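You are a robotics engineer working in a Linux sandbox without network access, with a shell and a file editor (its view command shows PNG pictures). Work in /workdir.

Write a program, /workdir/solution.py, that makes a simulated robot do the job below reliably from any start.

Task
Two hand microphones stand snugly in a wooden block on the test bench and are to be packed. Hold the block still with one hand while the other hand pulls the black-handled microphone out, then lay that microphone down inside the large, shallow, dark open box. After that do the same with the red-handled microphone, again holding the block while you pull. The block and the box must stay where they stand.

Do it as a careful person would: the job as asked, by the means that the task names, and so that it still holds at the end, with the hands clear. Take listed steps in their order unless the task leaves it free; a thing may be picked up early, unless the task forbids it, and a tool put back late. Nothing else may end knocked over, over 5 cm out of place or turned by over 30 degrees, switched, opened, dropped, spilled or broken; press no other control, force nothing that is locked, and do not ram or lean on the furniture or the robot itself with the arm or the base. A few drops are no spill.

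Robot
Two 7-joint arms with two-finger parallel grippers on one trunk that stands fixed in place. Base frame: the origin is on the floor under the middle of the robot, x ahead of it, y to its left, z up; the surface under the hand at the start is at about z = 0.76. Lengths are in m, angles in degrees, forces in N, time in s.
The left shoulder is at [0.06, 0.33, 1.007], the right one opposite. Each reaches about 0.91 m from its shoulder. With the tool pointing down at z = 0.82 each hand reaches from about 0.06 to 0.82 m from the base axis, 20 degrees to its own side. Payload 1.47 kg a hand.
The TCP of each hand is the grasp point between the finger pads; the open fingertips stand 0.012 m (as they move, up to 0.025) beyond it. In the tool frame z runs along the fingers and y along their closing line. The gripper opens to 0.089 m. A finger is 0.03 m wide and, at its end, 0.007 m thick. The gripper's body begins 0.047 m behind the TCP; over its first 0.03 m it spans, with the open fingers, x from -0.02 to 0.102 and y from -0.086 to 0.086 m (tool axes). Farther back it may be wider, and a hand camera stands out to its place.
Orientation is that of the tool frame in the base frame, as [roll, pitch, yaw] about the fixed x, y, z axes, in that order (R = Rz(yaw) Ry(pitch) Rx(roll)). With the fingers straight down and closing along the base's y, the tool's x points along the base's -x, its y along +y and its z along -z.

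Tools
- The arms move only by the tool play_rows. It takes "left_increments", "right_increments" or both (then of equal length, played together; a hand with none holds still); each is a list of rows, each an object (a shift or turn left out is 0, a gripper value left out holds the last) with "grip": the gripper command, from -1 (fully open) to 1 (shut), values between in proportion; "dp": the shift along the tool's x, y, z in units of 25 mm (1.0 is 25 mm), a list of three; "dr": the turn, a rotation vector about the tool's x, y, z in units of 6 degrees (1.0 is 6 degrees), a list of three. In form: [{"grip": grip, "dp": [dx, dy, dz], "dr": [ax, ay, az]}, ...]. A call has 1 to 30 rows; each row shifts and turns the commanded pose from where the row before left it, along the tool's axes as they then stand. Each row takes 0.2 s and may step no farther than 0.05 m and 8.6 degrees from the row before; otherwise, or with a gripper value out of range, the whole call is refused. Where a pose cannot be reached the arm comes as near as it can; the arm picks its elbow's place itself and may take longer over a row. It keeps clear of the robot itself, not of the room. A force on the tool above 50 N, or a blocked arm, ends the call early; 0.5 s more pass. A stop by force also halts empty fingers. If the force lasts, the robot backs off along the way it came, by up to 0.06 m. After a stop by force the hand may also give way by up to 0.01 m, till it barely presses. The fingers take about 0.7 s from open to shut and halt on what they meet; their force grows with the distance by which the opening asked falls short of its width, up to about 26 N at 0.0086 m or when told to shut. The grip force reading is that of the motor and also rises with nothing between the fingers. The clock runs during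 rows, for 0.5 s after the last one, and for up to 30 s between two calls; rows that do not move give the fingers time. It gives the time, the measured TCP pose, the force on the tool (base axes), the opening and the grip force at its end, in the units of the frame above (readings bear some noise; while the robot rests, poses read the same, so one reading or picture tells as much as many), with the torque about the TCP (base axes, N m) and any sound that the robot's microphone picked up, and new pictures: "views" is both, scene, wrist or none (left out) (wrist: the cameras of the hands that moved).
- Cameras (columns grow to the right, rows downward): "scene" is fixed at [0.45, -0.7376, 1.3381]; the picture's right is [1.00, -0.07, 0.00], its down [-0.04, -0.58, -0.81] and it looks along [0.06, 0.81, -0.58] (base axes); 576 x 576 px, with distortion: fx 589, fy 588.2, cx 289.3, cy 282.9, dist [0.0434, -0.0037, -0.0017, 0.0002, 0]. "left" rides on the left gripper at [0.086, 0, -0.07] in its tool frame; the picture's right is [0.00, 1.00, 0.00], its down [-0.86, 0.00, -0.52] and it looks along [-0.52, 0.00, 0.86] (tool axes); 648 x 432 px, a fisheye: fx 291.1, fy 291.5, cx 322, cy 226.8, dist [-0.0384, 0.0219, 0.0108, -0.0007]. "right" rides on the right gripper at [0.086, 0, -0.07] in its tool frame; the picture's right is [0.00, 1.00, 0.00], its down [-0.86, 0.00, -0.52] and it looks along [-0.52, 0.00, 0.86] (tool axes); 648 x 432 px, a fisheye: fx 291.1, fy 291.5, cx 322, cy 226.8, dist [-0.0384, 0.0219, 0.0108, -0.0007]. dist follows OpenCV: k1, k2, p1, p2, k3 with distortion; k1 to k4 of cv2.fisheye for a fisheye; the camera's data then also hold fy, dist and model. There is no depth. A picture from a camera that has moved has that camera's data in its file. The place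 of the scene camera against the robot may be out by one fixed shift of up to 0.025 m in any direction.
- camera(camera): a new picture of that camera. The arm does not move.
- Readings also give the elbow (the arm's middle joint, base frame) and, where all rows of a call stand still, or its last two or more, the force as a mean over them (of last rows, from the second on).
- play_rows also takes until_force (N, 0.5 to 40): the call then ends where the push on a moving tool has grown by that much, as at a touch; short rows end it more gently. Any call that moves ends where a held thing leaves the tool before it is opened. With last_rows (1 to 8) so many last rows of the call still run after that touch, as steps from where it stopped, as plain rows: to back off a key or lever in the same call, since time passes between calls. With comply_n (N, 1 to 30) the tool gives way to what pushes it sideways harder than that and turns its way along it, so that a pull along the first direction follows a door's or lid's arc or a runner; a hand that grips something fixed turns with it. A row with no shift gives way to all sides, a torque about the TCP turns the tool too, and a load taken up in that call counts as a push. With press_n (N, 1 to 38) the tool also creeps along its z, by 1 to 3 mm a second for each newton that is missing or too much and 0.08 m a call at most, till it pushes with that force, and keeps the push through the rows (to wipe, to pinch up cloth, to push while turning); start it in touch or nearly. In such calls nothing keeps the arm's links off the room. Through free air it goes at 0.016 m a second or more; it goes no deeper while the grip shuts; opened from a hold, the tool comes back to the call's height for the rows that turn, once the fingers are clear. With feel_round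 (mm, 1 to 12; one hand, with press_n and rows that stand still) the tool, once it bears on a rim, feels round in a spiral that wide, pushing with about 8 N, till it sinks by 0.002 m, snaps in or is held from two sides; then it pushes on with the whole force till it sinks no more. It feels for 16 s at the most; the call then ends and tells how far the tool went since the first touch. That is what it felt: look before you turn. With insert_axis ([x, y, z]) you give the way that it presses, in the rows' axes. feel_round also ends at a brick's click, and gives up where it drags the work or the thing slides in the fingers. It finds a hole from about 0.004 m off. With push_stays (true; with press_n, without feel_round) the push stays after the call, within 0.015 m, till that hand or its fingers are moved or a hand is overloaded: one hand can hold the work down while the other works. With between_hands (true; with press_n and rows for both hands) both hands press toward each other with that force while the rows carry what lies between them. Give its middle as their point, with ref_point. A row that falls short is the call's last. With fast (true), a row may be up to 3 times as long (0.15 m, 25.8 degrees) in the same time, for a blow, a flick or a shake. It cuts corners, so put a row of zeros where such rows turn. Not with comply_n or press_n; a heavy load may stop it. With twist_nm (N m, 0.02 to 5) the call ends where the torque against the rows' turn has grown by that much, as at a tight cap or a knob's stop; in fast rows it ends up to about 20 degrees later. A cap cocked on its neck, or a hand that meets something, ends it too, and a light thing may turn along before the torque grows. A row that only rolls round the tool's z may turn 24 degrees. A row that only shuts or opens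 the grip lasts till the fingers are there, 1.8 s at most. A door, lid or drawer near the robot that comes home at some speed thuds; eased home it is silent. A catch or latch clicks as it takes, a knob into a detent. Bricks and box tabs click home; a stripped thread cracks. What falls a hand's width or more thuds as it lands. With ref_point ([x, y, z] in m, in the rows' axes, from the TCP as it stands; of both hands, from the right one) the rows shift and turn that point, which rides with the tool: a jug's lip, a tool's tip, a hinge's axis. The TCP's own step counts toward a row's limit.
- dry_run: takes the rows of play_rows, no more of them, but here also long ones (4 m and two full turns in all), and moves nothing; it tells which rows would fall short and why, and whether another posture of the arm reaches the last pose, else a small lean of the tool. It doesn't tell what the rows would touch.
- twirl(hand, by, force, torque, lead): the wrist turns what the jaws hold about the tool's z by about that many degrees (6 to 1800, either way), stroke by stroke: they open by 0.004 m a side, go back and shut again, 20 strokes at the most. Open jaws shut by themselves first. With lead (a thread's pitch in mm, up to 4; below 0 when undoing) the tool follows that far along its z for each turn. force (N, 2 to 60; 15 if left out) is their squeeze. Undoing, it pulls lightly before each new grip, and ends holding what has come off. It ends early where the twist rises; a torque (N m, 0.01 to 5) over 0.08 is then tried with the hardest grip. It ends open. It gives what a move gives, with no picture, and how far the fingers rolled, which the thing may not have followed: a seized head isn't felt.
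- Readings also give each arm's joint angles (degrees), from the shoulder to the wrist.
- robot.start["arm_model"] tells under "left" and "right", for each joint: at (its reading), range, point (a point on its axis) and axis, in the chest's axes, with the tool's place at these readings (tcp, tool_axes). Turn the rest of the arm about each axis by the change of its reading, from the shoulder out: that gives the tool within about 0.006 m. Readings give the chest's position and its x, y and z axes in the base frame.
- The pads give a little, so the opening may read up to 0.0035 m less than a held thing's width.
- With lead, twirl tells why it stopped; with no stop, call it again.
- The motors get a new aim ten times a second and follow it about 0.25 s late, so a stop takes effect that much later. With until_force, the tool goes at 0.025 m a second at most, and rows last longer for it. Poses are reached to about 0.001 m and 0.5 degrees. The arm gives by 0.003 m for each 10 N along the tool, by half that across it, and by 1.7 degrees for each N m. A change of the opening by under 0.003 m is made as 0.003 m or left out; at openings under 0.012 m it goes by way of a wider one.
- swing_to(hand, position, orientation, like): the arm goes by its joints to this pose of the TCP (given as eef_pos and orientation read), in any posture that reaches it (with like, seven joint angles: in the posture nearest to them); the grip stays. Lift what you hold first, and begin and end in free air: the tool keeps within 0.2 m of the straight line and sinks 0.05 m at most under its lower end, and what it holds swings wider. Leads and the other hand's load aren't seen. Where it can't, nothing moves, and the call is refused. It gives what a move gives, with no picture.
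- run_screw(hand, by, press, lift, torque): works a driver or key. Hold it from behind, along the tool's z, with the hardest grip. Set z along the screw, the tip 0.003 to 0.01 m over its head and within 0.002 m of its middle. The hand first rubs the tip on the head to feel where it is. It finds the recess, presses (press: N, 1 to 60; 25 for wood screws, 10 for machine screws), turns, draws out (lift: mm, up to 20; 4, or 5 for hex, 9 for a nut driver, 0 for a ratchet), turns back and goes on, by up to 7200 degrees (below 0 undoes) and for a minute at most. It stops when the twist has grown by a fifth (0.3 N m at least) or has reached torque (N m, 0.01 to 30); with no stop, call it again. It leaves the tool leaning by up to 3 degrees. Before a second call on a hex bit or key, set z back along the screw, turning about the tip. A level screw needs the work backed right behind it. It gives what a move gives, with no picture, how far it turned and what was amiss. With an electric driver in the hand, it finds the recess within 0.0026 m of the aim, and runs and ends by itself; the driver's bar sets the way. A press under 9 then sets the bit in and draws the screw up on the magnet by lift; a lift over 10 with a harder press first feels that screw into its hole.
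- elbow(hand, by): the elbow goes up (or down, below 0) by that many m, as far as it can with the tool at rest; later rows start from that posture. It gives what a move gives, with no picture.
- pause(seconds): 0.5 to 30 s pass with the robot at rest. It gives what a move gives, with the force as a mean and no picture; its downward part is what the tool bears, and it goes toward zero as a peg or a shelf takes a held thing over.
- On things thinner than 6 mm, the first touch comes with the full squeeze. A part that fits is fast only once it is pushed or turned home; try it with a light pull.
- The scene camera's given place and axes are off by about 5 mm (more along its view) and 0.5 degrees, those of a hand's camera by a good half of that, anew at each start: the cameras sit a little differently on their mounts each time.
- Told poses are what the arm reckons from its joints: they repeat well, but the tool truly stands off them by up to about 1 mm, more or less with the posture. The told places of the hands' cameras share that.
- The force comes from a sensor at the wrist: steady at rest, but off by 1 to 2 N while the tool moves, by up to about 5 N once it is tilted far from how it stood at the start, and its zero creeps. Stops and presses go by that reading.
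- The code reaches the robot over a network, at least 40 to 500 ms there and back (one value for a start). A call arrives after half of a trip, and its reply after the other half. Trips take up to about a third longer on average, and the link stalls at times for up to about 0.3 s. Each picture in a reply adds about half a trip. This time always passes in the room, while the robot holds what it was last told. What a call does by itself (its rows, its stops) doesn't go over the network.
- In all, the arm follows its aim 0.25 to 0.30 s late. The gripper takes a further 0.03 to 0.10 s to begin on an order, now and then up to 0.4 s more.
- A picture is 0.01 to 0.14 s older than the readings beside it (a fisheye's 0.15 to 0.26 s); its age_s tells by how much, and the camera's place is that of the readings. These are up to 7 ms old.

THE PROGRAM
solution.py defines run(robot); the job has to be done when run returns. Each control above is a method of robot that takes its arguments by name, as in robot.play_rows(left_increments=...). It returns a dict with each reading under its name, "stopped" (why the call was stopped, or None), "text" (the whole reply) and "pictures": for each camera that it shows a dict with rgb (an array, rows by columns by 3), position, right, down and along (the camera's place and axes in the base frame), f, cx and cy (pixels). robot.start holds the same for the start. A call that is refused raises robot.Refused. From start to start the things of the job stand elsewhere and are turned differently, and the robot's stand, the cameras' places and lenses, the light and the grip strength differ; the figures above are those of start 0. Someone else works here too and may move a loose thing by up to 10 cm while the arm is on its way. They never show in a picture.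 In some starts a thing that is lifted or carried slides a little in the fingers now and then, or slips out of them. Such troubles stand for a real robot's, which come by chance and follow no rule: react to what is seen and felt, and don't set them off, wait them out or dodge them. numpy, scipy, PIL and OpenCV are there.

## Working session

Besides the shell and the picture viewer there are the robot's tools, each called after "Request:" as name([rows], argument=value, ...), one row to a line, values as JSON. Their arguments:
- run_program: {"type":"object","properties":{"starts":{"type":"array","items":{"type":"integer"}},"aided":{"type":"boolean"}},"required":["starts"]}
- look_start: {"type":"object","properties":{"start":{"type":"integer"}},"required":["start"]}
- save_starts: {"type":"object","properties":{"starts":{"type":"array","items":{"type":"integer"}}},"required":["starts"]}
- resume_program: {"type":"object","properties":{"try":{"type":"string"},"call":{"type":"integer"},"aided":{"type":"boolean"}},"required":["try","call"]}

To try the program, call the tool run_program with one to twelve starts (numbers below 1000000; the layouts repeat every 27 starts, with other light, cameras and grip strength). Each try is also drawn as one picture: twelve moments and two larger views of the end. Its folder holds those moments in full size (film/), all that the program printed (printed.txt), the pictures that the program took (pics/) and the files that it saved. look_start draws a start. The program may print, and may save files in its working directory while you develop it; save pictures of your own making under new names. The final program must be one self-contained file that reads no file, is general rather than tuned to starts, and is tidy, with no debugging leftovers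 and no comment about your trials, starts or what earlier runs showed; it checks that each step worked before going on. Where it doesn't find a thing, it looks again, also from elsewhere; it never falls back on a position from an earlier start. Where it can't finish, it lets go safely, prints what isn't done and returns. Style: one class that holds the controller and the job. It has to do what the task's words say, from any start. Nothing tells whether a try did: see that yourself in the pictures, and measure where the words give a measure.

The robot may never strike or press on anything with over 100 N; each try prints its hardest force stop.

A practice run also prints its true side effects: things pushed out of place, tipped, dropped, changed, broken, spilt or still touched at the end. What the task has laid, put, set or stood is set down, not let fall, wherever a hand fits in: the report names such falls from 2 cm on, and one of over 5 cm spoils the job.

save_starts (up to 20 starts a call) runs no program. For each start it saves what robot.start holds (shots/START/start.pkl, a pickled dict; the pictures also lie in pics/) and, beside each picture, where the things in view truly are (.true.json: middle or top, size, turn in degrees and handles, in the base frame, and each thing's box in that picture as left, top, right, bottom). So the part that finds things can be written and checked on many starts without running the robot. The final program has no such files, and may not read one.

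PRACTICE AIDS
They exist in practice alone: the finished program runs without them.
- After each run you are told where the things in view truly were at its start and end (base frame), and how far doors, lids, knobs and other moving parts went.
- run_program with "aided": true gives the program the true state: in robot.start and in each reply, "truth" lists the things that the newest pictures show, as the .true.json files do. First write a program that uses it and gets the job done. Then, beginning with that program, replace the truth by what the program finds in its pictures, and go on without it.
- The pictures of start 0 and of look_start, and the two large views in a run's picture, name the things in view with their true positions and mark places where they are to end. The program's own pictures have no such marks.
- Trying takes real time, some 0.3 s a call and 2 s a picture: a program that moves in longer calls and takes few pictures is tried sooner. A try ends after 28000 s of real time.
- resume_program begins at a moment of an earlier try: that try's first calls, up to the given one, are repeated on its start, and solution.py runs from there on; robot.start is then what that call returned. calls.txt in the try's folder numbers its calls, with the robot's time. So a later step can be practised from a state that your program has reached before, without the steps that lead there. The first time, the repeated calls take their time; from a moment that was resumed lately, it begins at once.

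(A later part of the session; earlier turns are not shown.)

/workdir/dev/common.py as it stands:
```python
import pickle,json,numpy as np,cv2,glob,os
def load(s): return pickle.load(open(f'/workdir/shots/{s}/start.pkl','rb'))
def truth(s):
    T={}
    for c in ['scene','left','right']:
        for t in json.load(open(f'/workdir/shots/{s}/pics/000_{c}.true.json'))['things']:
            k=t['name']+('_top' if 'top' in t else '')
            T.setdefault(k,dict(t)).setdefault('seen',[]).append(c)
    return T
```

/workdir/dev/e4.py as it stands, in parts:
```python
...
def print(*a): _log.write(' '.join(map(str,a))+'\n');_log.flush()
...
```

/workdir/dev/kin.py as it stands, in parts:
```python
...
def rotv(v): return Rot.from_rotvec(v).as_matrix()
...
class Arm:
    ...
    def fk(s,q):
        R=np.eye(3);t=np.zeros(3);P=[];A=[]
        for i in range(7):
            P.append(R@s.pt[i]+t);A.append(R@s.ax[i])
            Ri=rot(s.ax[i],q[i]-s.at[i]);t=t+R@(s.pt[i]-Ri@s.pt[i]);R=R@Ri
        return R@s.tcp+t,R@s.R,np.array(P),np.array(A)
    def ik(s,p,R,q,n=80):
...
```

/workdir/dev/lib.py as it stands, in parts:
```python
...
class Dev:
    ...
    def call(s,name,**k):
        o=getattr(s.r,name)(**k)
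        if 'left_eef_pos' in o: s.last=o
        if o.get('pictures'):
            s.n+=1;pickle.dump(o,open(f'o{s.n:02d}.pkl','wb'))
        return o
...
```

```bash
cd /workdir; grep -vE 'inhand' runs/007_start21/log.txt | cut -c1-330 | sed -n 1,70p | grep -E 'right|SHORT' | sed -E 's/F=.*w=/w=/' | cut -c1-220; echo; grep -vE 'inhand' runs/007_start53/log.txt | grep -E 'right|SHORT' | sed -E 's/F=.*w=/w=/' | cut -c1-220| head -12; python3 -c "
import pickle,numpy as np
s=pickle.load(open('shots/0/start.pkl','rb'))
for h in ('left','right'):
    m=s['arm_model'][h]
    print(h)
    for k,v in m.items(): print(k,v)
"
```

```text
[swing] t=7.0 right p=[0.654, 0.0704, 1.04] o=[179.8, -65.0, 15.3] w=0.0888 g=0.1 q=[71.1, 37.9, -33.4, 80.2, 125.3, -18.9, -95.9] stop=None
[move] t=16.1 right p=[0.7073, 0.1163, 0.8993] o=[-179.4, -65.1, 14.5] w=0.0888 g=0.1 q=[66.2, 65.6, -36.1, 61.6, 123.0, -14.1, -79.0] stop=None
[grip] t=17.6 right p=[0.7073, 0.1166, 0.9001] o=[-179.3, -65.1, 14.5] w=0.0472 g=0.1 q=[66.2, 65.5, -36.0, 61.5, 123.0, -14.1, -79.0] stop=None
[move] t=20.2 right p=[0.7668, 0.1323, 0.8701] o=[179.8, -65.2, 14.9] w=0.0472 g=0.1 q=[66.7, 84.8, -59.8, 58.0, 73.3, 2.7, -5.1] stop=None
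[grip] t=21.5 right p=[0.7671, 0.132, 0.8705] o=[179.8, -65.3, 14.9] w=0.0344 g=22.2 q=[66.7, 84.7, -59.8, 58.0, 73.3, 2.6, -5.3] stop=None
[pull] t=24.3 right p=[0.7679, 0.132, 0.9354] o=[179.8, -65.0, 14.9] w=0.0344 g=21.6 q=[68.6, 77.9, -62.0, 61.7, 70.0, 7.2, -5.4] stop=None
[move] t=26.0 right p=[0.7006, 0.1128, 0.9362] o=[179.6, -64.9, 15.5] w=0.0344 g=21.8 q=[76.4, 62.3, -47.8, 79.5, 85.7, -6.1, -34.8] stop=None
[carry] t=30.8 right p=[0.6131, -0.0327, 0.8944] o=[169.4, 19.9, 53.4] w=0.0344 g=21.5 q=[58.5, 63.5, -58.0, 50.5, 29.2, 94.9, -37.9] stop=None
[move] t=33.7 right p=[0.6145, -0.0341, 0.8198] o=[169.5, 20.2, 53.4] w=0.0344 g=21.9 q=[60.5, 68.4, -57.5, 56.6, 32.6, 87.0, -38.1] stop=None
[down] t=36.6 right p=[0.6139, -0.0334, 0.7955] o=[169.6, 20.2, 53.4] w=0.0344 g=22.1 q=[60.5, 69.9, -56.2, 57.6, 32.9, 84.6, -37.5] stop=stopped in row 10 (right hand): the force on the tool changed by as much as was as
     ["stopped in row 10 (right hand): the force on the tool changed by as much as was asked; the commanded pose now lies on the row's line, as far along as the tool got"]
[grip] t=37.9 right p=[0.6139, -0.0333, 0.7957] o=[169.6, 20.2, 53.4] w=0.0516 g=0.0 q=[60.5, 69.9, -56.2, 57.6, 32.9, 84.6, -37.5] stop=None
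[move] t=39.6 right p=[0.6129, -0.0342, 0.8936] o=[169.2, 20.3, 53.2] w=0.0516 g=0.1 q=[58.1, 63.2, -56.8, 50.5, 28.0, 94.8, -37.4] stop=None
[move] t=41.8 right p=[0.5747, -0.0274, 1.0197] o=[169.1, 20.2, 53.2] w=0.0516 g=0.0 q=[56.8, 56.1, -59.2, 38.4, 25.7, 111.2, -36.8] stop=None
[swing] t=45.4 right p=[0.6538, 0.0707, 1.0398] o=[-179.8, -65.1, 14.8] w=0.0516 g=0.1 q=[72.3, 38.5, -35.6, 79.8, 128.8, -18.3, -98.2] stop=None
[move] t=47.6 right p=[0.7229, 0.0579, 0.8996] o=[-180.0, -65.0, 15.1] w=0.0884 g=0.0 q=[71.8, 64.6, -51.1, 73.6, 140.4, -1.2, -89.0] stop=None
[grip] t=49.1 right p=[0.722, 0.0582, 0.8997] o=[179.9, -65.0, 15.2] w=0.0472 g=0.0 q=[72.0, 64.6, -51.3, 73.8, 140.5, -1.1, -89.0] stop=None
[move] t=51.4 right p=[0.7826, 0.0738, 0.8713] o=[-179.9, -65.0, 14.8] w=0.0472 g=0.1 q=[38.4, 76.8, 8.1, 32.6, 99.7, -26.6, -97.3] stop=None
[grip] t=53.0 right p=[0.7827, 0.074, 0.8716] o=[-179.8, -65.1, 14.8] w=0.0344 g=21.8 q=[38.4, 76.8, 8.0, 32.5, 99.7, -26.6, -97.2] stop=None
[pull] t=54.7 right p=[0.7819, 0.0724, 0.8848] o=[-179.5, -64.7, 14.5] w=0.0344 g=22.2 q=[34.9, 74.4, 19.2, 36.1, 89.0, -30.1, -96.2] stop=None
     ['right hand out of reach, approached as far as the arm can: row 3 (row 3: the arm is stretched; short by 0.008 m and 0.0 degrees)']
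!!SHORT right [-0.001 -0.002 -0.052] None
[move] t=57.1 right p=[0.719, 0.053, 0.8866] o=[179.9, -65.3, 15.0] w=0.0336 g=19.7 q=[29.0, 54.5, 19.7, 84.8, 50.8, -39.9, -48.1] stop=None
!!SHORT right [ 0.005 -0.001  0.002] None
[carry] t=59.9 right p=[0.6756, 0.0433, 0.8872] o=[171.4, -45.8, 30.2] w=0.0 g=17.8 q=[66.0, 43.1, -33.5, 99.3, 53.1, 0.7, -30.6] stop=stopped in row 5 (left hand): the held thing left the tool; the commanded pose is now
!!SHORT right [ 0.131  0.039 -0.007] stopped in row 5 (left hand): the held thing left the tool; the commanded pose is now the measured one
[move] t=64.2 right p=[0.5341, 0.0011, 0.8188] o=[-180.0, 20.6, 58.0] w=0.0 g=17.9 q=[62.2, 53.8, -39.8, 71.0, 21.9, 83.7, -33.8] stop=None
[down] t=67.5 right p=[0.5351, 0.0024, 0.7919] o=[180.0, 20.5, 58.0] w=0.0 g=16.2 q=[61.5, 55.9, -38.4, 71.4, 22.4, 81.0, -33.6] stop=stopped in row 11 (right hand): the force on the tool changed by as much as was asked;
     ["stopped in row 11 (right hand): the force on the tool changed by as much as was asked; the commanded pose now lies on the row's line, as far along as the tool got"]
[grip] t=69.2 right p=[0.5348, 0.0025, 0.7918] o=[179.9, 20.5, 57.9] w=0.052 g=0.0 q=[61.6, 55.8, -38.4, 71.6, 22.4, 80.8, -33.5] stop=None
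[move] t=71.2 right p=[0.5358, 0.0018, 0.8946] o=[179.9, 20.4, 57.9] w=0.052 g=0.0 q=[60.1, 49.1, -39.0, 64.6, 18.2, 92.7, -32.6] stop=None
[move] t=73.0 right p=[0.4999, 0.0009, 1.0211] o=[179.9, 20.5, 57.9] w=0.052 g=0.1 q=[61.8, 41.3, -41.4, 55.8, 15.4, 108.4, -31.1] stop=None
lowest (np.float64(0.905), 'right', 20.2)

[swing] t=6.9 right p=[0.6538, 0.0714, 1.04] o=[-179.5, -65.2, 14.8] w=0.0889 g=0.1 q=[72.8, 38.8, -37.1, 79.2, 132.4, -17.5, -101.4] stop=None
[move] t=16.8 right p=[0.7073, 0.1159, 0.8995] o=[179.6, -64.8, 15.1] w=0.0889 g=0.0 q=[64.8, 65.7, -34.8, 58.7, 129.0, -15.8, -86.7] stop=None
[grip] t=18.4 right p=[0.7072, 0.1156, 0.8995] o=[179.6, -64.8, 15.1] w=0.0472 g=0.0 q=[64.9, 65.7, -35.0, 58.8, 129.1, -15.8, -86.5] stop=None
[move] t=20.0 right p=[0.7371, 0.123, 0.886] o=[-179.7, -65.1, 14.6] w=0.0472 g=0.0 q=[45.8, 76.4, 2.9, 30.3, 107.7, -31.2, -98.7] stop=None
     ['right hand out of reach, approached as far as the arm can: row 3 (row 3: the arm is stretched; short by 0.007 m and 0.0 degrees)']
!!SHORT right [-0.03  -0.009  0.015] None
[grip] t=21.4 right p=[0.7364, 0.1243, 0.8857] o=[-179.8, -65.2, 14.7] w=0.0 g=17.9 q=[45.9, 76.6, 2.7, 30.2, 107.6, -31.3, -98.5] stop=None
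[pull] t=23.5 right p=[0.736, 0.1219, 0.914] o=[-179.8, -65.2, 14.7] w=0.0 g=17.8 q=[41.0, 73.4, 20.5, 33.0, 92.1, -36.6, -99.2] stop=None
     ['right hand out of reach, approached as far as the arm can: row 5 (row 5: the arm is stretched; short by 0.008 m and 0.0 degrees)']
!!SHORT right [-0.    -0.002 -0.037] None
[move] t=25.4 right p=[0.6684, 0.1042, 0.9145] o=[-179.8, -65.3, 14.6] w=0.0 g=17.5 q=[37.3, 51.7, 19.4, 83.1, 62.6, -43.2, -54.9] stop=None
[carry] t=30.9 right p=[0.4802, -0.1412, 0.8944] o=[179.8, 20.6, -45.9] w=0.0 g=18.7 q=[-14.1, 51.4, 54.7, 76.2, 159.5, -75.1, -98.2] stop=None
left
at [72.8, -23.45, -43.03, 123.12, -16.32, 75.02, -143.45]
range [[-175.0, 175.0], [-116.0, 118.0], [-175.0, 175.0], [-3.0, 181.0], [-175.0, 175.0], [-95.0, 178.0], [-175.0, 175.0]]
point [[0.06, 0.33, 0.0], [0.06, 0.33, 0.0], [0.0255, 0.4414, 0.2688], [0.0702, 0.4183, 0.2841], [0.3644, 0.2274, 0.2677], [0.3644, 0.2274, 0.2677], [0.4255, 0.1821, 0.1707]]
axis [[0.0, 0.0, -1.0], [0.9553, 0.2957, 0.0], [0.1177, -0.3801, -0.9174], [0.5132, 0.8142, -0.2716], [-0.7763, 0.5752, 0.2577], [0.5954, 0.8035, 0.0], [-0.0006, 0.0005, 1.0]]
slides [False, False, False, False, False, False, False]
tcp [0.4256, 0.182, 0.0209]
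tool_axes [[-1.0, -0.0001, -0.0006], [-0.0001, 1.0, -0.0005], [0.0006, -0.0005, -1.0]]
right
at [66.54, -18.75, -38.88, 126.3, -12.32, 68.99, -146.26]
range [[-175.0, 175.0], [-116.0, 118.0], [-175.0, 175.0], [-3.0, 181.0], [-175.0, 175.0], [-95.0, 178.0], [-175.0, 175.0]]
point [[0.06, -0.33, 0.0], [0.06, -0.33, 0.0], [0.0225, -0.4164, 0.2775], [0.0681, -0.394, 0.2906], [0.3659, -0.2154, 0.2383], [0.3659, -0.2154, 0.2383], [0.429, -0.1731, 0.1412]]
axis [[0.0, 0.0, 1.0], [-0.9173, 0.3982, 0.0], [-0.128, -0.2948, 0.947], [-0.4774, 0.8552, 0.2017], [0.7764, 0.5181, -0.3589], [-0.5542, 0.8324, 0.0027], [-0.0019, 0.002, -1.0]]
slides [False, False, False, False, False, False, False]
tcp [0.4287, -0.1728, -0.0085]
tool_axes [[-1.0, 0.0015, 0.0019], [0.0015, 1.0, 0.002], [-0.0019, 0.002, -1.0]]
```

```bash
cd /workdir; cat > dev/t_ik.py <<'EOF'
import re,sys,pickle,numpy as np
sys.path.insert(0,'dev')
from kin import *
from common import *
np.set_printoptions(precision=1,suppress=True,linewidth=200)
for run,st in (('007_start21',21),('007_start3',3),('007_start17',17),('007_start7',7)):
    S=load(st);ch=np.array(S['chest position'])
    for h in ('right','left'):
        A=Arm(S['arm_model'][h],ch);prev=None
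        for l in open(f'runs/{run}/log.txt'):
            m=re.match(r'\[(\w+)\] t=\S+ (\w+) p=(\[.*?\]) o=(\[.*?\]).* q=(\[.*?\])',l)
            if not m or m[2]!=h: continue
            p,o,q=[np.array(eval(m[i])) for i in (3,4,5)]
            q=np.radians(q);p,R,P,_=A.fk(q)
            if prev is not None and m[1] not in('swing','grip'):
                p0,R0,q0=prev;rv=Rot.from_matrix(R0.T@R).as_rotvec();qq=q0.copy()
                for t in np.linspace(0,1,30)[1:]:
                    qq,e=A.ik(p0+t*(p-p0),R0@rotv(rv*t),qq)
                print(run,h,m[1],np.degrees(q),'pred err',np.degrees(qq-q),'elbow',np.round(P[3]*100))
            else: print(run,h,m[1],np.degrees(q),'elbow',np.round(P[3]*100))
            prev=p,R,q
        if st!=7: break
EOF
python3 dev/t_ik.py | cut -c5-190 | grep -v grip | head -100
```

```text
start21 right swing [ 71.1  37.9 -33.4  80.2 125.3 -18.9 -95.9] elbow [ 16. -14. 121.]
start21 right move [ 66.2  65.6 -36.1  61.6 123.  -14.1 -79. ] pred err [-0.2  0.3 -0.6 -1.3  5.  -0.1 -4.7] elbow [ 20.  -8. 109.]
start21 right move [ 66.7  84.8 -59.8  58.   73.3   2.7  -5.1] pred err [-21.7  -9.8  60.4 -16.2  12.7 -27.4 -68.6] elbow [ 22.  -8. 101.]
start21 right pull [ 68.6  77.9 -62.   61.7  70.    7.2  -5.4] pred err [ 0.2  0.5 -0.9 -0.2  1.4  0.5 -0.5] elbow [ 21.  -8. 104.]
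start21 right move [ 76.4  62.3 -47.8  79.5  85.7  -6.1 -34.8] pred err [-1.1 -1.1  2.2  0.5 -3.4 -1.4  1.6] elbow [ 16.  -7. 111.]
start21 right carry [ 58.5  63.5 -58.   50.5  29.2  94.9 -37.9] pred err [ 0.4  0.6 -1.6 -0.1  1.4  0.4 -0.5] elbow [ 24. -12. 111.]
start21 right move [ 60.5  68.4 -57.5  56.6  32.6  87.  -38.1] pred err [-0.4 -0.5  1.2  0.1 -1.2 -0.3  0.4] elbow [ 24. -11. 109.]
start21 right down [ 60.5  69.9 -56.2  57.6  32.9  84.6 -37.5] pred err [ 0.2  0.2 -0.5 -0.   0.5  0.2 -0.2] elbow [ 24. -10. 108.]
start21 right move [ 58.1  63.2 -56.8  50.5  28.   94.8 -37.4] pred err [ 0.5  0.7 -1.9 -0.1  1.7  0.4 -0.6] elbow [ 24. -12. 111.]
start21 right move [ 56.8  56.1 -59.2  38.4  25.7 111.2 -36.8] pred err [ 0.  -0.3  0.7  0.3 -0.6 -0.2  0.2] elbow [ 24. -14. 115.]
start21 right swing [ 72.3  38.5 -35.6  79.8 128.8 -18.3 -98.2] elbow [ 15. -13. 121.]
start21 right move [ 71.8  64.6 -51.1  73.6 140.4  -1.2 -89. ] pred err [ 0.1  0.1 -0.1  0.1 -0.3  0.1  0.4] elbow [ 19.  -8. 110.]
start21 right move [ 38.4  76.8   8.1  32.6  99.7 -26.6 -97.3] pred err [ 1.4 -1.2 -5.1  2.5  2.4  1.8  2.7] elbow [ 29. -14. 102.]
start21 right pull [ 34.9  74.4  19.2  36.1  89.  -30.1 -96.2] pred err [ 2.9 -0.1 -9.8 -1.7 11.4  2.9 -2.8] elbow [ 29. -15. 104.]
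start21 right move [ 29.   54.5  19.7  84.8  50.8 -39.9 -48.1] pred err [-4.1  1.7  7.  -1.2 -0.3 -2.7 -5.2] elbow [ 29. -18. 114.]
start21 right carry [ 66.   43.1 -33.5  99.3  53.1   0.7 -30.6] pred err [-40.1   6.5  60.5 -27.8  54.6 -34.8 -86.6] elbow [ 18. -13. 119.]
start21 right move [ 62.2  53.8 -39.8  71.   21.9  83.7 -33.8] pred err [ 0.2  0.1 -0.4 -0.   0.3  0.1 -0.2] elbow [ 21. -12. 115.]
start21 right down [ 61.5  55.9 -38.4  71.4  22.4  81.  -33.6] pred err [ 0.3  0.2 -0.5 -0.   0.5  0.1 -0.2] elbow [ 22. -11. 114.]
start21 right move [ 60.1  49.1 -39.   64.6  18.2  92.7 -32.6] pred err [ 0.8  0.5 -1.7 -0.1  1.2  0.3 -0.6] elbow [ 21. -13. 117.]
start21 right move [ 61.8  41.3 -41.4  55.8  15.4 108.4 -31.1] pred err [-0.2 -0.1  0.5  0.1 -0.3 -0.1  0.2] elbow [ 20. -15. 120.]
start3 right swing [  82.3   33.1  -53.2   93.8  140.4   -7.2 -109.2] elbow [ 13. -15. 124.]
start3 right move [  74.6   61.4  -53.4   79.1  153.5    0.9 -102.5] pred err [ 0.3  0.2 -0.3  0.2 -0.9  0.2  1.2] elbow [ 17.  -8. 112.]
start3 right move [ 56.4  70.5 -37.4  53.  140.6  -8.9 -98. ] pred err [-0.3 -0.   0.1 -0.6  2.  -0.2 -2.3] elbow [ 25. -11. 107.]
start3 right pull [  47.6   61.6  -17.8   49.7  128.4  -18.  -104.8] pred err [ 0.2  0.2 -1.  -0.6  2.7  0.1 -2.1] elbow [ 26. -13. 110.]
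start3 right move [  74.4   54.5  -50.5   80.8  148.2   -2.3 -103.5] pred err [ 0.5  0.4 -0.5  0.4 -2.1  0.3  2.7] elbow [ 17.  -9. 115.]
start3 right carry [ 59.9  46.4 -55.9  81.6  23.   85.3 -48.3] pred err [ -55.6   28.4  133.3  -42.4   82.  -177.4 -123.8] elbow [ 21. -15. 119.]
start3 right move [ 58.7  51.9 -52.6  85.1  26.9  78.1 -49. ] pred err [-0.1 -0.1  0.2  0.  -0.2 -0.1  0.1] elbow [ 23. -14. 116.]
start3 right down [ 58.4  53.4 -51.1  86.3  27.6  75.1 -48.6] pred err [ 0.3  0.3 -0.5 -0.   0.5  0.2 -0.3] elbow [ 23. -13. 116.]
start3 right move [ 59.3  46.3 -55.2  80.9  22.6  86.  -48. ] pred err [ 0.1  0.1 -0.2 -0.   0.2  0.1 -0.1] elbow [ 22. -15. 119.]
start3 right move [ 65.2  36.  -60.4  74.5  16.4 101.  -44.8] pred err [ 0. -0. -0.  0. -0. -0.  0.] elbow [ 18. -17. 123.]
start3 right swing [  81.5   33.1  -53.1   92.5  146.7   -7.8 -115.9] elbow [ 13. -15. 124.]
start3 right move [  72.6   57.   -54.6   87.4  155.6    8.3 -109.2] pred err [-0.7 -0.7  0.9 -0.3  1.4 -0.4 -2.4] elbow [ 18.  -9. 114.]
start3 right move [  58.3   66.8  -45.4   66.   147.2    2.9 -101.9] pred err [-0.4 -0.3  0.6 -0.2  0.9 -0.3 -1.5] elbow [ 24. -11. 109.]
start3 right pull [  51.1   56.5  -30.6   63.8  133.4   -6.  -103. ] pred err [ 0.7  0.2 -0.9  0.7 -1.6  0.5  2.4] elbow [ 25. -14. 113.]
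start3 right move [  72.3   50.5  -52.3   88.1  150.9    4.5 -109.9] pred err [-0.  -0.   0.1 -0.   0.  -0.  -0.1] elbow [ 17. -11. 117.]
start3 right carry [ 71.8  40.  -57.6  92.   21.1  82.7 -42.1] pred err [ -55.9   34.4  125.4  -61.2   94.3 -174.8 -130. ] elbow [ 17. -14. 121.]
start3 right move [ 69.8  45.9 -53.5  95.6  25.5  74.9 -42.7] pred err [ 0.  0. -0. -0.  0.  0. -0.] elbow [ 18. -13. 119.]
start3 right down [ 69.5  48.6 -52.7  96.   27.7  72.8 -43.4] pred err [-0.5 -0.5  0.8  0.1 -0.7 -0.3  0.4] elbow [ 18. -12. 118.]
start3 right move [ 71.5  40.3 -57.7  91.6  21.6  83.4 -42.2] pred err [ 0.3  0.3 -0.5 -0.   0.4  0.1 -0.2] elbow [ 17. -14. 121.]
start3 right move [ 78.9  30.  -64.5  83.7  14.4  99.3 -38.2] pred err [-0.3 -0.3  0.6  0.  -0.4 -0.1  0.3] elbow [ 14. -18. 125.]
start17 right swing [  62.8   37.   -29.1   78.6  126.8  -16.3 -101.8] elbow [ 18. -15. 121.]
start17 right move [ 61.5  65.9 -37.   59.9 127.  -10.5 -84.8] pred err [-0.6 -0.   0.2 -1.4  4.6 -0.4 -5. ] elbow [ 22. -10. 109.]
start17 right move [ 58.2  82.9 -52.4  52.3  72.7   1.4 -13.2] pred err [-0.2 -0.4  0.8  0.2 -1.  -0.4  0.1] elbow [ 25. -10. 101.]
start17 right pull [ 60.8  75.8 -54.7  57.3  69.7   5.3 -12.9] pred err [ 0.2  0.4 -0.9 -0.2  1.3  0.5 -0.4] elbow [ 24. -10. 105.]
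start17 right move [ 54.9  54.6 -18.3  73.3  81.1 -19.1 -53.6] pred err [ 3.   0.6 -5.2  1.7 -1.8  2.3  5.4] elbow [ 23. -12. 114.]
start17 right carry [ 90.   25.  -89.9 126.5  12.3  70.6 -46.4] pred err [ 0.  -0.2  0.   0.  -0.1 -0.   0.1] elbow [ 11. -21. 127.]
start17 right move [ 77.2  29.6 -74.1 131.2  19.2  59.3 -48.6] pred err [ 0.  0. -0.  0.  0.  0. -0.] elbow [ 14. -19. 125.]
start17 right down [ 73.6  31.4 -69.6 132.   21.3  56.3 -49.4] pred err [ 0.2  0.4 -0.3 -0.   0.4  0.1 -0.3] elbow [ 15. -18. 125.]
start17 right move [ 91.2  23.2 -90.5 127.2  10.8  69.8 -45. ] pred err [-0.1  0.8 -0.1 -0.   0.8  0.2 -0.7] elbow [ 11. -21. 128.]
start17 right move [ 122.7   44.2 -135.9  131.2   11.4   93.9  -62.2] pred err [-0.  0.  0.  0.  0.  0. -0.] elbow [ -0. -16. 124.]
start17 right swing [  65.    37.9  -33.1   78.2  132.   -15.  -105.1] elbow [ 18. -15. 121.]
start17 right move [  62.4   62.   -44.9   69.7  145.3   -0.4 -101.6] pred err [ 0.9  0.6 -1.2  0.7 -2.3  0.6  3.5] elbow [ 22. -10. 111.]
start17 right move [ 59.5  83.4 -60.4  55.6 109.1   7.1 -44.4] pred err [-13.7 -11.2  37.5  -2.6 -27.6 -17.4  -7. ] elbow [ 25. -10. 101.]
start17 right pull [ 61.7  76.4 -62.   61.  100.   10.7 -38.8] pred err [ 0.3  0.6 -1.2  0.1  0.9  0.6  0.2] elbow [ 24. -10. 105.]
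start17 right move [ 75.8  68.  -64.1  81.4 123.2  10.8 -64.5] pred err [-0.1 -0.2  0.2 -0.1 -0.  -0.2 -0.2] elbow [ 17.  -7. 110.]
start17 right carry [ 107.1   41.1 -101.1  132.3   27.5   77.4  -51.5] pred err [ 0.2 -0.7 -0.   0.1 -0.5 -0.3  0.5] elbow [  5. -14. 123.]
start17 right move [ 98.3  41.6 -86.3 136.3  34.   66.4 -52.1] pred err [-0.  -0.3  0.1  0.  -0.3 -0.2  0.2] elbow [  8. -13. 122.]
start17 right down [ 95.9  42.  -82.3 137.3  35.9  63.4 -51.9] pred err [ 0.1  0.4 -0.1 -0.   0.3  0.2 -0.3] elbow [  9. -12. 122.]
start17 right move [ 106.9   40.3 -100.9  132.1   27.3   77.4  -51.1] pred err [-0.1  0.2  0.  -0.   0.2  0.1 -0.2] elbow [  6. -14. 124.]
start17 right move [ 127.4   55.3 -136.9  134.1   16.2  101.7  -62.4] pred err [ 0.3 -0.2 -0.1  0.  -0.1 -0.1  0.3] elbow [ -4. -13. 121.]
start7 right swing [  45.8   26.8  -10.7   89.1  114.9    1.  -110. ] elbow [ 19. -21. 125.]
start7 right move [  55.8   44.6  -27.3   85.2  150.    14.6 -133.2] pred err [ 0.4  0.1 -0.5  0.1 -0.2  0.1  0.5] elbow [ 21. -15. 118.]
start7 right move [  47.3   64.3  -19.7   56.5  135.7    6.4 -118.5] pred err [-0.4 -0.1  0.6 -0.1  0.3 -0.2 -0.9] elbow [ 27. -13. 109.]
start7 right move [  47.8   65.9  -21.4   56.1  138.3    7.4 -119.5] pred err [-0.2 -0.   0.4 -0.1  0.1 -0.1 -0.4] elbow [ 27. -13. 108.]
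start7 right press [  48.7   66.1  -23.5   56.6  141.9    8.7 -121.5] pred err [-0.1 -0.   0.3 -0.1 -0.1 -0.1 -0.1] elbow [ 27. -13. 108.]
start7 right press [  48.8   66.   -23.7   56.8  142.3    9.1 -121.7] pred err [-0.  -0.   0.1 -0.  -0.  -0.  -0. ] elbow [ 27. -13. 108.]
start7 right move [  46.8   63.   -18.4   57.6  130.6    5.6 -114.4] pred err [-0.2 -0.   0.4 -0.1  0.1 -0.2 -0.4] elbow [ 27. -13. 110.]
start7 right move [  55.9   46.9  -27.9   82.8  147.4   14.  -129.5] pred err [-0.4 -0.1  0.5 -0.1  0.2 -0.2 -0.5] elbow [ 22. -14. 117.]
start7 right move [ 126.4   27.6 -153.4  142.6   74.5   19.6  -71.9] pred err [-94.1 -51.6 105.  -21.9  74.4 -41.5 -92.9] elbow [  2. -24. 129.]
start7 right swing [  45.6   26.9  -10.6   88.9  115.6    1.  -110.9] elbow [ 19. -21. 125.]
start7 right move [  57.    45.2  -28.9   85.3  149.    14.9 -131.4] pred err [-1.1 -0.4  1.4 -0.2  0.5 -0.4 -1.5] elbow [ 21. -14. 118.]
start7 right move [  46.8   64.3  -19.    56.4  134.7    6.2 -117.8] pred err [ 0.8  0.1 -1.5  0.4  0.   0.6  1.2] elbow [ 27. -13. 109.]
start7 right move [  47.6   66.1  -21.1   55.6  138.1    7.3 -119.2] pred err [-0.2 -0.   0.4 -0.1  0.  -0.2 -0.4] elbow [ 27. -13. 108.]
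start7 right press [  48.5   66.2  -23.1   56.2  141.8    8.6 -121.2] pred err [-0.1 -0.   0.2 -0.1 -0.1 -0.1 -0.1] elbow [ 27. -13. 108.]
start7 right press [  48.5   66.2  -23.1   56.2  141.7    8.7 -121.2] pred err [-0. -0.  0. -0.  0. -0. -0.] elbow [ 27. -13. 108.]
start7 right move [  47.    63.6  -18.5   56.8  130.9    5.3 -114.8] pred err [-0.2 -0.   0.4 -0.1  0.1 -0.2 -0.5] elbow [ 27. -13. 109.]
start7 right move [  56.    47.2  -28.2   82.7  148.3   14.6 -129.9] pred err [-0.4 -0.1  0.5 -0.1  0.2 -0.2 -0.5] elbow [ 22. -14. 117.]
start7 right move [ 125.9   27.5 -153.2  142.1   72.9   20.3  -70.7] pred err [-93.3 -50.6 103.5 -23.1  80.6 -42.8 -99.1] elbow [  2. -24. 129.]
start7 left swing [  30.2   11.9  -43.6  113.5   89.7   55.  -112.8] elbow [ 16.  31. 129.]
start7 left move [  24.6   23.7  -39.1  116.7  103.7   60.1 -127.4] pred err [ 1.1  0.4 -1.3  0.   0.3  0.5  0.1] elbow [ 21.  30. 126.]
start7 left move [  25.1   33.3  -34.6  107.6  110.1   57.2 -126.7] pred err [ 0.4  0.1 -0.5  0.   0.2  0.2  0.1] elbow [ 25.  27. 123.]
start7 left move [  24.8   43.   -30.9   96.5  114.7   54.3 -124.3] pred err [ 0.4  0.1 -0.5  0.   0.2  0.2  0.1] elbow [ 28.  26. 119.]
start7 left pull [  26.5   36.2  -32.5   97.   107.9   52.2 -117.5] pred err [ 0.5  0.2 -0.7  0.   0.3  0.3  0.1] elbow [ 26.  26. 122.]
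start7 left move [  29.    26.6  -32.8  110.   108.2   50.5 -124.1] pred err [ 0.5  0.2 -0.6  0.   0.2  0.2  0.1] elbow [ 22.  27. 125.]
start7 left carry [ 63.5  43.8 -41.2  76.3  48.   79.8  59.7] pred err [-0.1 -0.1  0.2  0.  -0.1 -0.1  0.1] elbow [ 19.  14. 119.]
start7 left move [ 63.5  49.5 -39.2  79.6  51.7  73.1  55.6] pred err [-0.3 -0.2  0.4  0.  -0.3 -0.2  0.1] elbow [ 20.  12. 117.]
start7 left down [ 63.   51.1 -37.9  80.4  52.6  70.8  54.9] pred err [ 0.3  0.2 -0.5 -0.   0.4  0.2 -0.1] elbow [ 20.  12. 116.]
start7 left move [ 62.4  43.5 -39.5  76.3  46.9  79.3  60. ] pred err [ 0.9  0.5 -1.6 -0.1  1.1  0.6 -0.4] elbow [ 20.  14. 119.]
start7 left move [ 65.5  26.2 -46.9  82.3  37.2  89.9  60.5] pred err [-0.2 -0.1  0.3  0.  -0.1 -0.1  0.1] elbow [ 16.  20. 125.]
start7 left swing [  28.7   18.3  -47.7  107.8   89.3   66.1 -112.7] elbow [ 19.  30. 127.]
start7 left move [  29.8   29.7  -41.6  109.8  104.3   63.3 -123.9] pred err [-0.5 -0.2  0.6 -0.  -0.2 -0.3 -0.1] elbow [ 23.  27. 124.]
start7 left move [  29.7   38.7  -37.   100.5  110.2   59.9 -122.4] pred err [ 0.4  0.2 -0.6  0.   0.2  0.3  0.1] elbow [ 26.  25. 121.]
start7 left move [  29.2   48.3  -33.3   88.8  114.5   55.5 -119.7] pred err [ 0.4  0.2 -0.6  0.   0.3  0.3  0.1] elbow [ 29.  23. 117.]
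start7 left pull [  31.7   42.2  -36.5   89.6  108.7   54.9 -113. ] pred err [-0.4 -0.2  0.6 -0.  -0.3 -0.3 -0.1] elbow [ 27.  24. 120.]
start7 left move [  35.1   32.4  -36.6  103.5  108.7   53.8 -120. ] pred err [ 0.6  0.2 -0.8  0.   0.3  0.4  0.1] elbow [ 24.  24. 123.]
start7 left carry [ 98.5  32.8 -53.9 102.6   6.2  58.3 -90.4] pred err [-0.4 -0.3  0.6  0.  -0.5 -0.   0.3] elbow [  7.  14. 124.]
start7 left move [ 94.9  39.3 -48.9 106.2  11.1  48.7 -90.7] pred err [-0. -0.  0.  0. -0. -0.  0.] elbow [  8.  12. 121.]
start7 left down [ 94.8  42.  -48.2 106.9  13.3  45.9 -91.2] pred err [-0.7 -0.5  0.8  0.  -1.  -0.1  0.7] elbow [  8.  11. 120.]
start7 left move [ 98.9  33.  -54.4 102.7   6.7  58.1 -90.6] pred err [ 0.4  0.3 -0.6 -0.   0.5  0.  -0.3] elbow [  7.  14. 124.]
start7 left move [121.9   1.1 -73.1 109.2 -20.3  72.3 -80.9] pred err [-1.7 -0.1  1.7 -0.  -0.1  0.   0.1] elbow [  9.  29. 130.]
```

```bash
cd /workdir; mkdir -p view; cat > dev/sheet.py <<'EOF'
import sys,pickle,glob,numpy as np,cv2
def sheet(ims,cols,out,w=648,h=432):
    T=[]
    for im,label in ims:
        s=min(w/im.shape[1],h/im.shape[0]);im=cv2.resize(im,None,fx=s,fy=s,interpolation=cv2.INTER_AREA if s<1 else cv2.INTER_CUBIC)
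        t=np.zeros((h,w,3),np.uint8);t[:im.shape[0],:im.shape[1]]=im[:h,:w]
        cv2.putText(t,label,(4,16),0,.5,(255,255,0),1);T.append(t)
    while len(T)%cols:T.append(np.zeros_like(T[0]))
    cv2.imwrite(out,np.vstack([np.hstack(T[i:i+cols]) for i in range(0,len(T),cols)])[...,::-1])
if __name__=='__main__':
    run=sys.argv[1];ims=[]
    for i in map(int,sys.argv[2].split(',')):
        o=pickle.load(open(f'runs/{run}/o{i:02d}.pkl','rb'))
        for c,p in o['pictures'].items(): ims.append((p['rgb'],f'{i} {c}'))
    sheet(ims,3,'view/sheet.png')
EOF
python3 dev/sheet.py 007_start3 1,2,3,4,5,6,7,8,9,10,11,12
```

```text
(no output)
```

View /workdir/view/sheet.png

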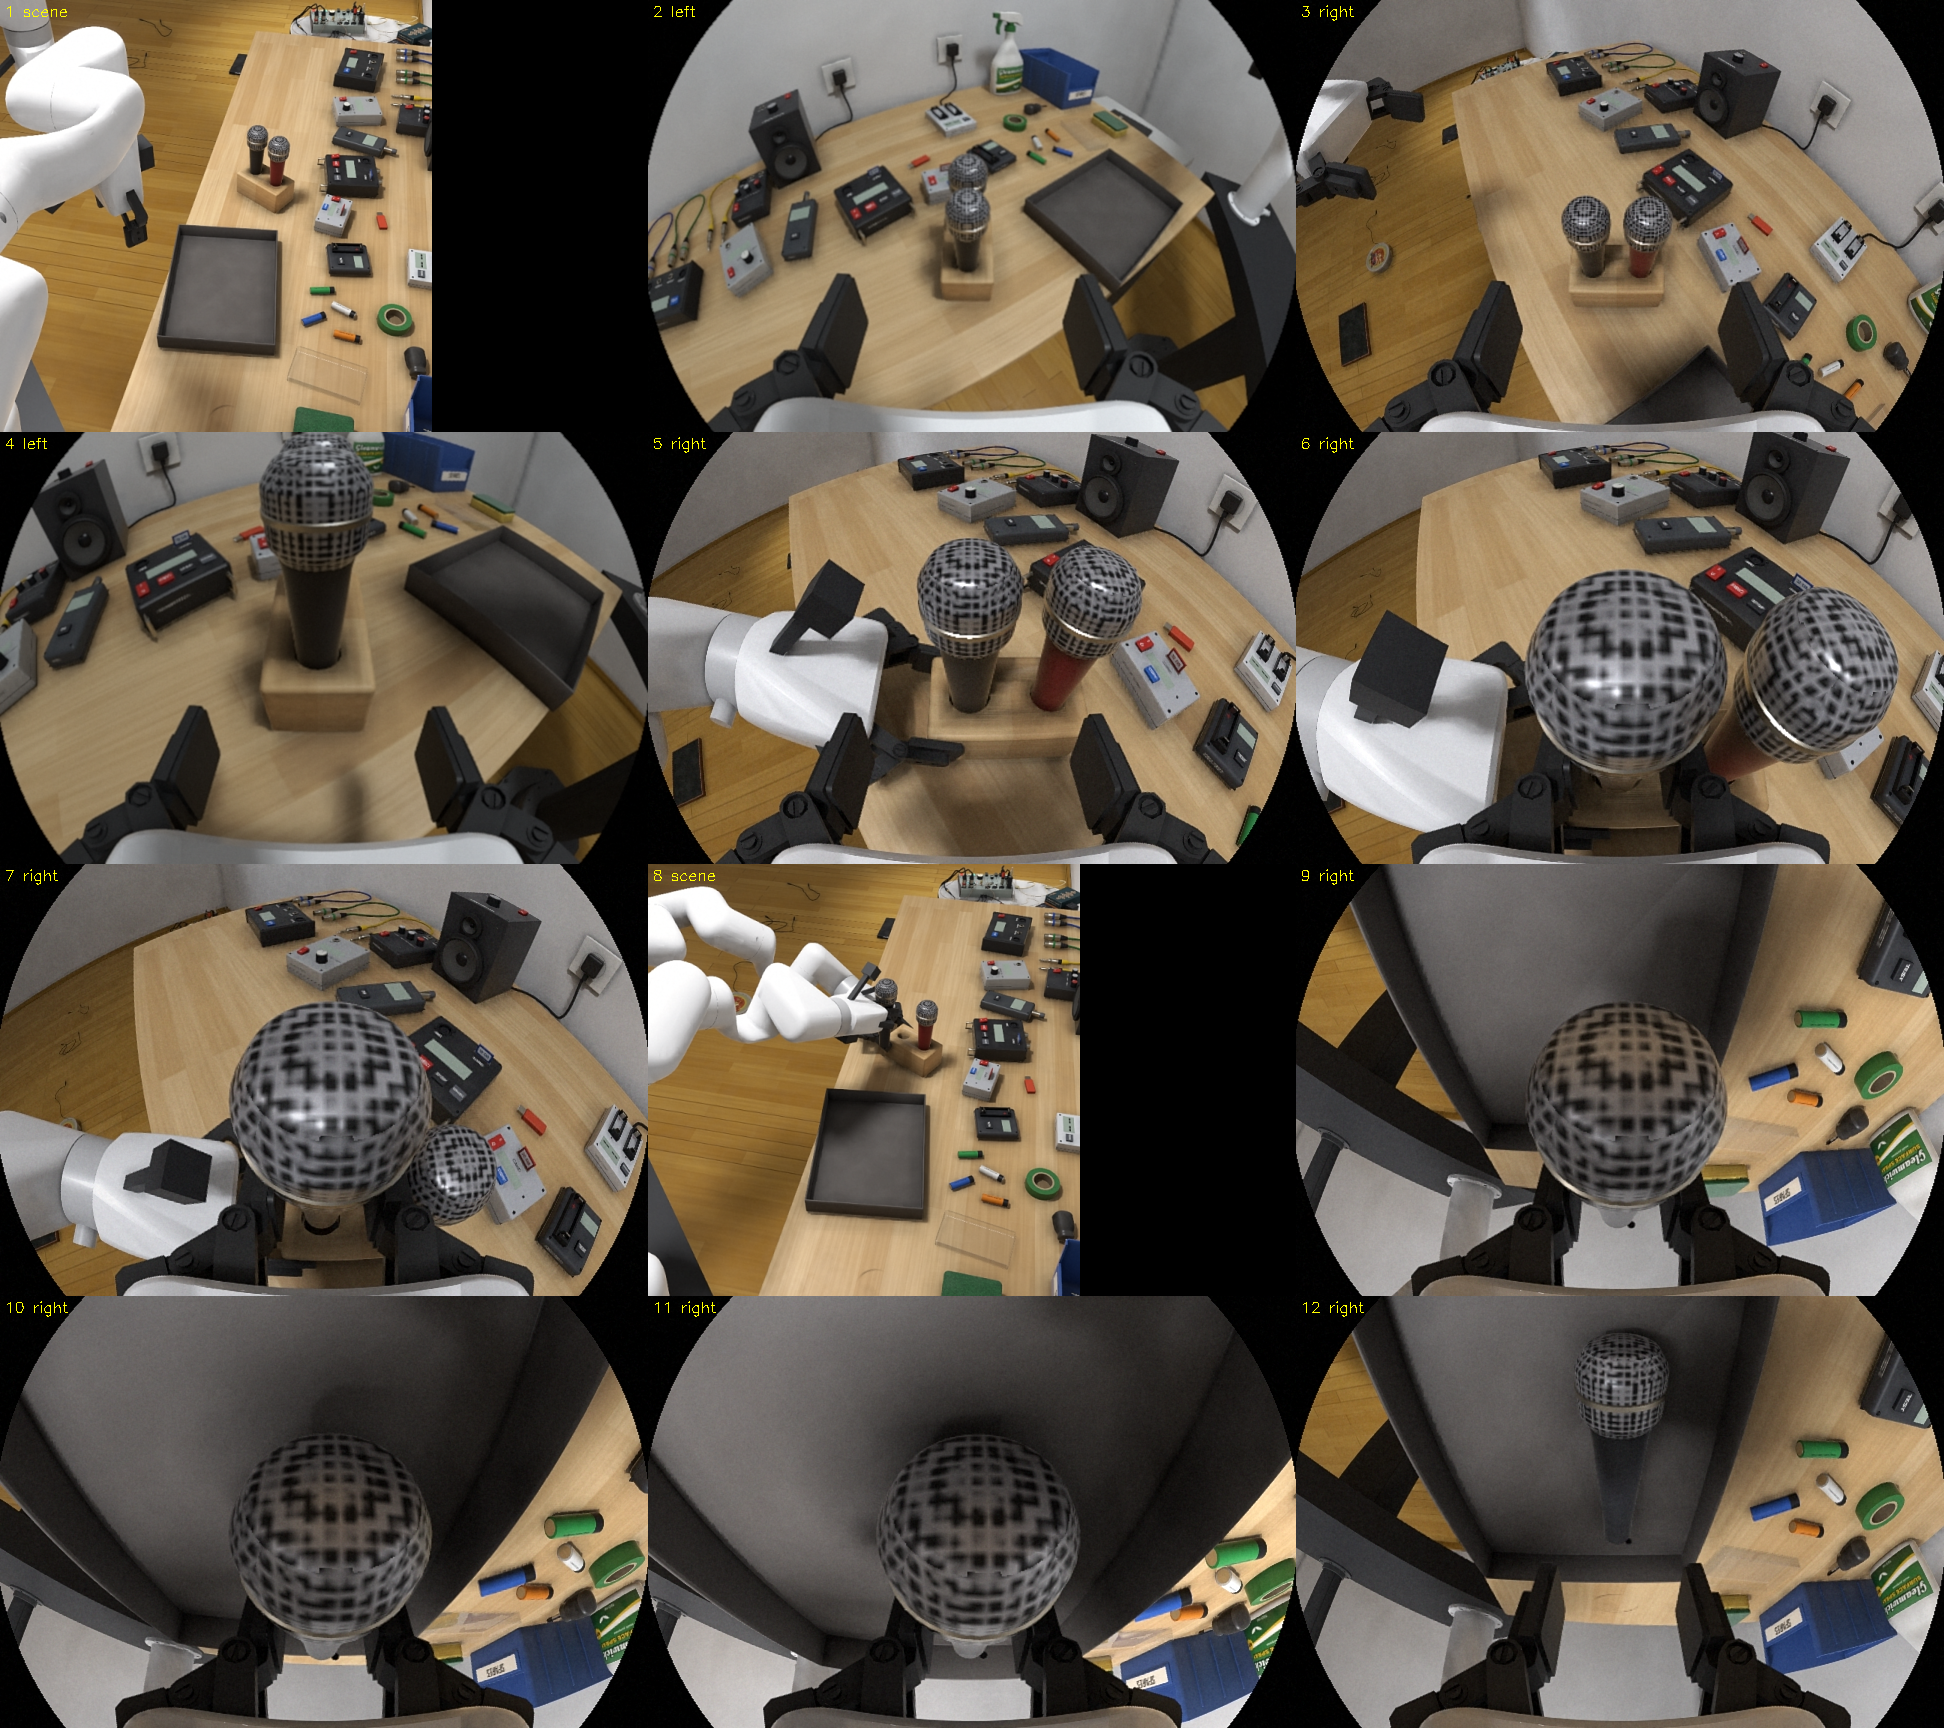

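```bash
cd /workdir; cat > dev/kin2.py <<'EOF'
import numpy as np
from scipy.spatial.transform import Rotation
UP=np.array([0,0,1.])
def turn(v): return Rotation.from_rotvec(v).as_matrix()
def aim(heading,pitch):
    h,p=np.radians([heading,pitch])
    z=np.array([np.cos(h)*np.cos(p),np.sin(h)*np.cos(p),-np.sin(p)])
    x=np.array([np.cos(h)*np.sin(p),np.sin(h)*np.sin(p),np.cos(p)])
    return np.c_[x,np.cross(z,x),z]
def between(a,b,step=.02,angle=5):
    rv=Rotation.from_matrix(b[1]@a[1].T).as_rotvec()
    n=int(np.ceil(max(np.linalg.norm(b[0]-a[0])/step,np.degrees(np.linalg.norm(rv))/angle,1)))
    return [(a[0]+t*(b[0]-a[0]),turn(rv*t)@a[1]) for t in np.arange(1,n+1)/n]
class Arm:
    def __init__(s,m,chest):
        s.at=np.radians(m['at']);s.rng=np.radians(m['range']);s.pt=np.array(m['point'])+chest
        s.ax=np.array(m['axis']);s.ax/=np.linalg.norm(s.ax,axis=1)[:,None]
        s.tcp=np.array(m['tcp'])+chest;s.R=Rotation.from_matrix(np.array(m['tool_axes']).T).as_matrix()
    def fk(s,q):
        R=np.tile(np.eye(3),(len(q),1,1));t=np.zeros((len(q),3));P=[];A=[]
        for i in range(7):
            P.append(R@s.pt[i]+t);A.append(R@s.ax[i])
            R=R@turn((q[:,i,None]-s.at[i])*s.ax[i]);t=P[-1]-R@s.pt[i]
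        p=R@s.tcp+t;P=np.stack(P,1);A=np.stack(A,1)
        return p,R@s.R,P,np.concatenate([np.cross(A,p[:,None]-P),.2*A],2).transpose(0,2,1)
    def solve(s,q,pose,n):
        for k in range(n+1):
            p,R,P,J=s.fk(q)
            e=np.c_[pose[0]-p,.2*Rotation.from_matrix(pose[1]@R.transpose(0,2,1)).as_rotvec()]
            if k==n:break
            M=J@J.transpose(0,2,1)+(1e-5+.05*(e*e).sum(1))[:,None,None]*np.eye(6)
            dq=(J.transpose(0,2,1)@np.linalg.solve(M,e[...,None]))[...,0]
            q=np.clip(q+dq/np.maximum(1,np.abs(dq).max(1,keepdims=True)/.3),*s.rng.T)
        sv=np.linalg.svd(J,compute_uv=False)[:,-1]
        lim=np.minimum(q-s.rng[:,0],s.rng[:,1]-q).min(1)
        ease=np.minimum.reduce([sv,.2*lim,np.maximum(P[:,3:5,2].min(1)-.86,0)])
        return q,np.where(np.linalg.norm(e,axis=1)<1e-3,ease,0),P
    def follow(s,q,poses):
        ease=np.full(len(q),9.)
        for a,b in zip(poses,poses[1:]):
            for pose in between(a,b):
                q,e,_=s.solve(q,pose,3);ease=np.minimum(ease,e)
        return q,ease
    def postures(s,pose,n=150):
        q=np.random.default_rng(0).uniform(*s.rng.T*.8,(n,7))
        q,e,_=s.solve(q,pose,40);return q[e>0]
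EOF
cat > dev/t_plan.py <<'EOF'
import sys,time;sys.path.insert(0,'dev')
from kin2 import *
from common import load
np.set_printoptions(precision=0,suppress=True,linewidth=200)
S=load(0);ch=np.array(S['chest position']);A={h:Arm(S['arm_model'][h],ch) for h in('left','right')}
H=-75;u=np.array([np.cos(np.radians(H)),np.sin(np.radians(H)),0]);n=np.cross(UP,u)
for c in [(.785,.035),(.785,.106),(.82,.071),(.785,.177),(.82,.142),(.856,.106)]:
    c=np.r_[c,0]
    for sg,name in((-1,'black'),(1,'red')):
        out=[]
        for hd in (80,90,100):
          for pitch in (15,20,25,30):
            R=aim(H+hd,pitch);K=c+sg*.03*u+.866*UP;g=K-.012*R[:,2]
            st=K-.15*R[:,2];st[2]=1.04
            path=[(st,R),(K-.08*R[:,2],R),(g,R),(g+.065*UP,R),(g+.065*UP-.07*n,R)]
            q=A['right'].postures(path[0]);
            q,_,P=A['right'].solve(q,path[0],0);q=q[(P[:,3,2]>1.0)&(q[:,1]>0)]
            q1,e=A['right'].follow(q,path);i=e.argmax()
            out.append(f'{hd}/{pitch}:{e[i]*1000:3.0f}')
            if (hd,pitch)==(90,25):best=np.degrees(q[i]),np.degrees(q1[i])
        print(c[:2]*1000,name,' '.join(out),*best)
EOF
time python3 dev/t_plan.py
```

```text
[785.  35.] black 80/15: 89 80/20: 86 80/25: 94 80/30: 91 90/15: 69 90/20: 73 90/25: 85 90/30: 84 100/15: 60 100/20: 61 100/25: 72 100/30: 74 [ -32.   69.   96.  112. -132.   67.   81.] [ -24.   76.   84.  102. -144.   60.   86.]
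[785.  35.] red 80/15: 83 80/20: 82 80/25: 93 80/30: 92 90/15: 62 90/20: 70 90/25: 82 90/30: 82 100/15: 68 100/20: 61 100/25: 70 100/30: 72 [ -41.   72.   99.  116. -132.   63.   77.] [ -33.   79.   86.  105. -145.   56.   81.]
[785. 106.] black 80/15: 80 80/20: 81 80/25: 77 80/30: 70 90/15: 75 90/20: 72 90/25: 78 90/30: 75 100/15: 53 100/20: 61 100/25: 68 100/30: 69 [ -18.   67.   92.  101. -131.   69.   83.] [ -11.   76.   81.   90. -142.   61.   86.]
[785. 106.] red 80/15: 86 80/20: 82 80/25: 88 80/30: 84 90/15: 69 90/20: 70 90/25: 80 90/30: 79 100/15: 53 100/20: 58 100/25: 68 100/30: 70 [ -28.   69.   95.  107. -132.   66.   80.] [ -21.   77.   83.   96. -144.   58.   84.]
[820.  71.] black 80/15: 74 80/20: 75 80/25: 70 80/30: 64 90/15: 67 90/20: 69 90/25: 70 90/30: 68 100/15: 44 100/20: 59 100/25: 59 100/30: 61 [ -22.   70.   92.  100. -132.   65.   79.] [ -15.   79.   82.   88. -143.   57.   82.]
[820.  71.] red 80/15: 78 80/20: 76 80/25: 80 80/30: 77 90/15: 61 90/20: 62 90/25: 72 90/30: 72 100/15: 48 100/20: 58 100/25: 60 100/30: 63 [ -32.   72.   95.  104. -133.   62.   75.] [ -24.   81.   84.   92. -144.   54.   79.]
[785. 177.] black 80/15:  0 80/20:  0 80/25:  0 80/30:  0 90/15: 44 90/20: 41 90/25: 35 90/30: 21 100/15: 41 100/20: 44 100/25: 48 100/30: 41 [ 86.  47. -59.  92.  -8.   3.  52.] [ 74.  64. -53.  78.  -4.  -1.  56.]
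[785. 177.] red 80/15: 65 80/20: 62 80/25: 56 80/30: 48 90/15: 66 90/20: 69 90/25: 66 90/30: 61 100/15: 52 100/20: 59 100/25: 59 100/30: 59 [ -14.   68.   90.   96. -132.   67.   81.] [  -7.   77.   80.   84. -142.   59.   84.]
[820. 142.] black 80/15:  0 80/20:  0 80/25:  0 80/30:  0 90/15: 26 90/20: 22 90/25: 11 90/30:  0 100/15: 19 100/20: 27 100/25: 28 100/30: 18 [ 79.  46. -55.  92.  -4.  -1.  44.] [ 67.  63. -49.  77.   1.  -4.  47.]
[820. 142.] red 80/15: 55 80/20: 51 80/25: 46 80/30: 36 90/15: 54 90/20: 57 90/25: 54 90/30: 54 100/15: 38 100/20: 45 100/25: 47 100/30: 48 [ -19.   70.   91.   94. -133.   64.   77.] [ -10.   80.   82.   81. -142.   55.   80.]
[856. 106.] black 80/15:  0 80/20:  0 80/25:  0 80/30:  0 90/15:  0 90/20:  0 90/25:  0 90/30:  0 100/15:  0 100/20:  0 100/25:  0 100/30:  0 [  57.   67.  -76.   34. -126.  -38. -167.] [  49.   85. -100.   24. -100.  -35. -159.]
[856. 106.] red 80/15: 30 80/20: 26 80/25: 14 80/30:  0 90/15: 34 90/20: 37 90/25: 35 90/30: 26 100/15: 10 100/20: 25 100/25: 36 100/30: 33 [ 64.  39. -44.  96.  -5.  -9.  33.] [ 53.  57. -37.  80.  -2. -12.  36.]
real	0m9.962s
user	0m10.015s
sys	0m0.054s
```

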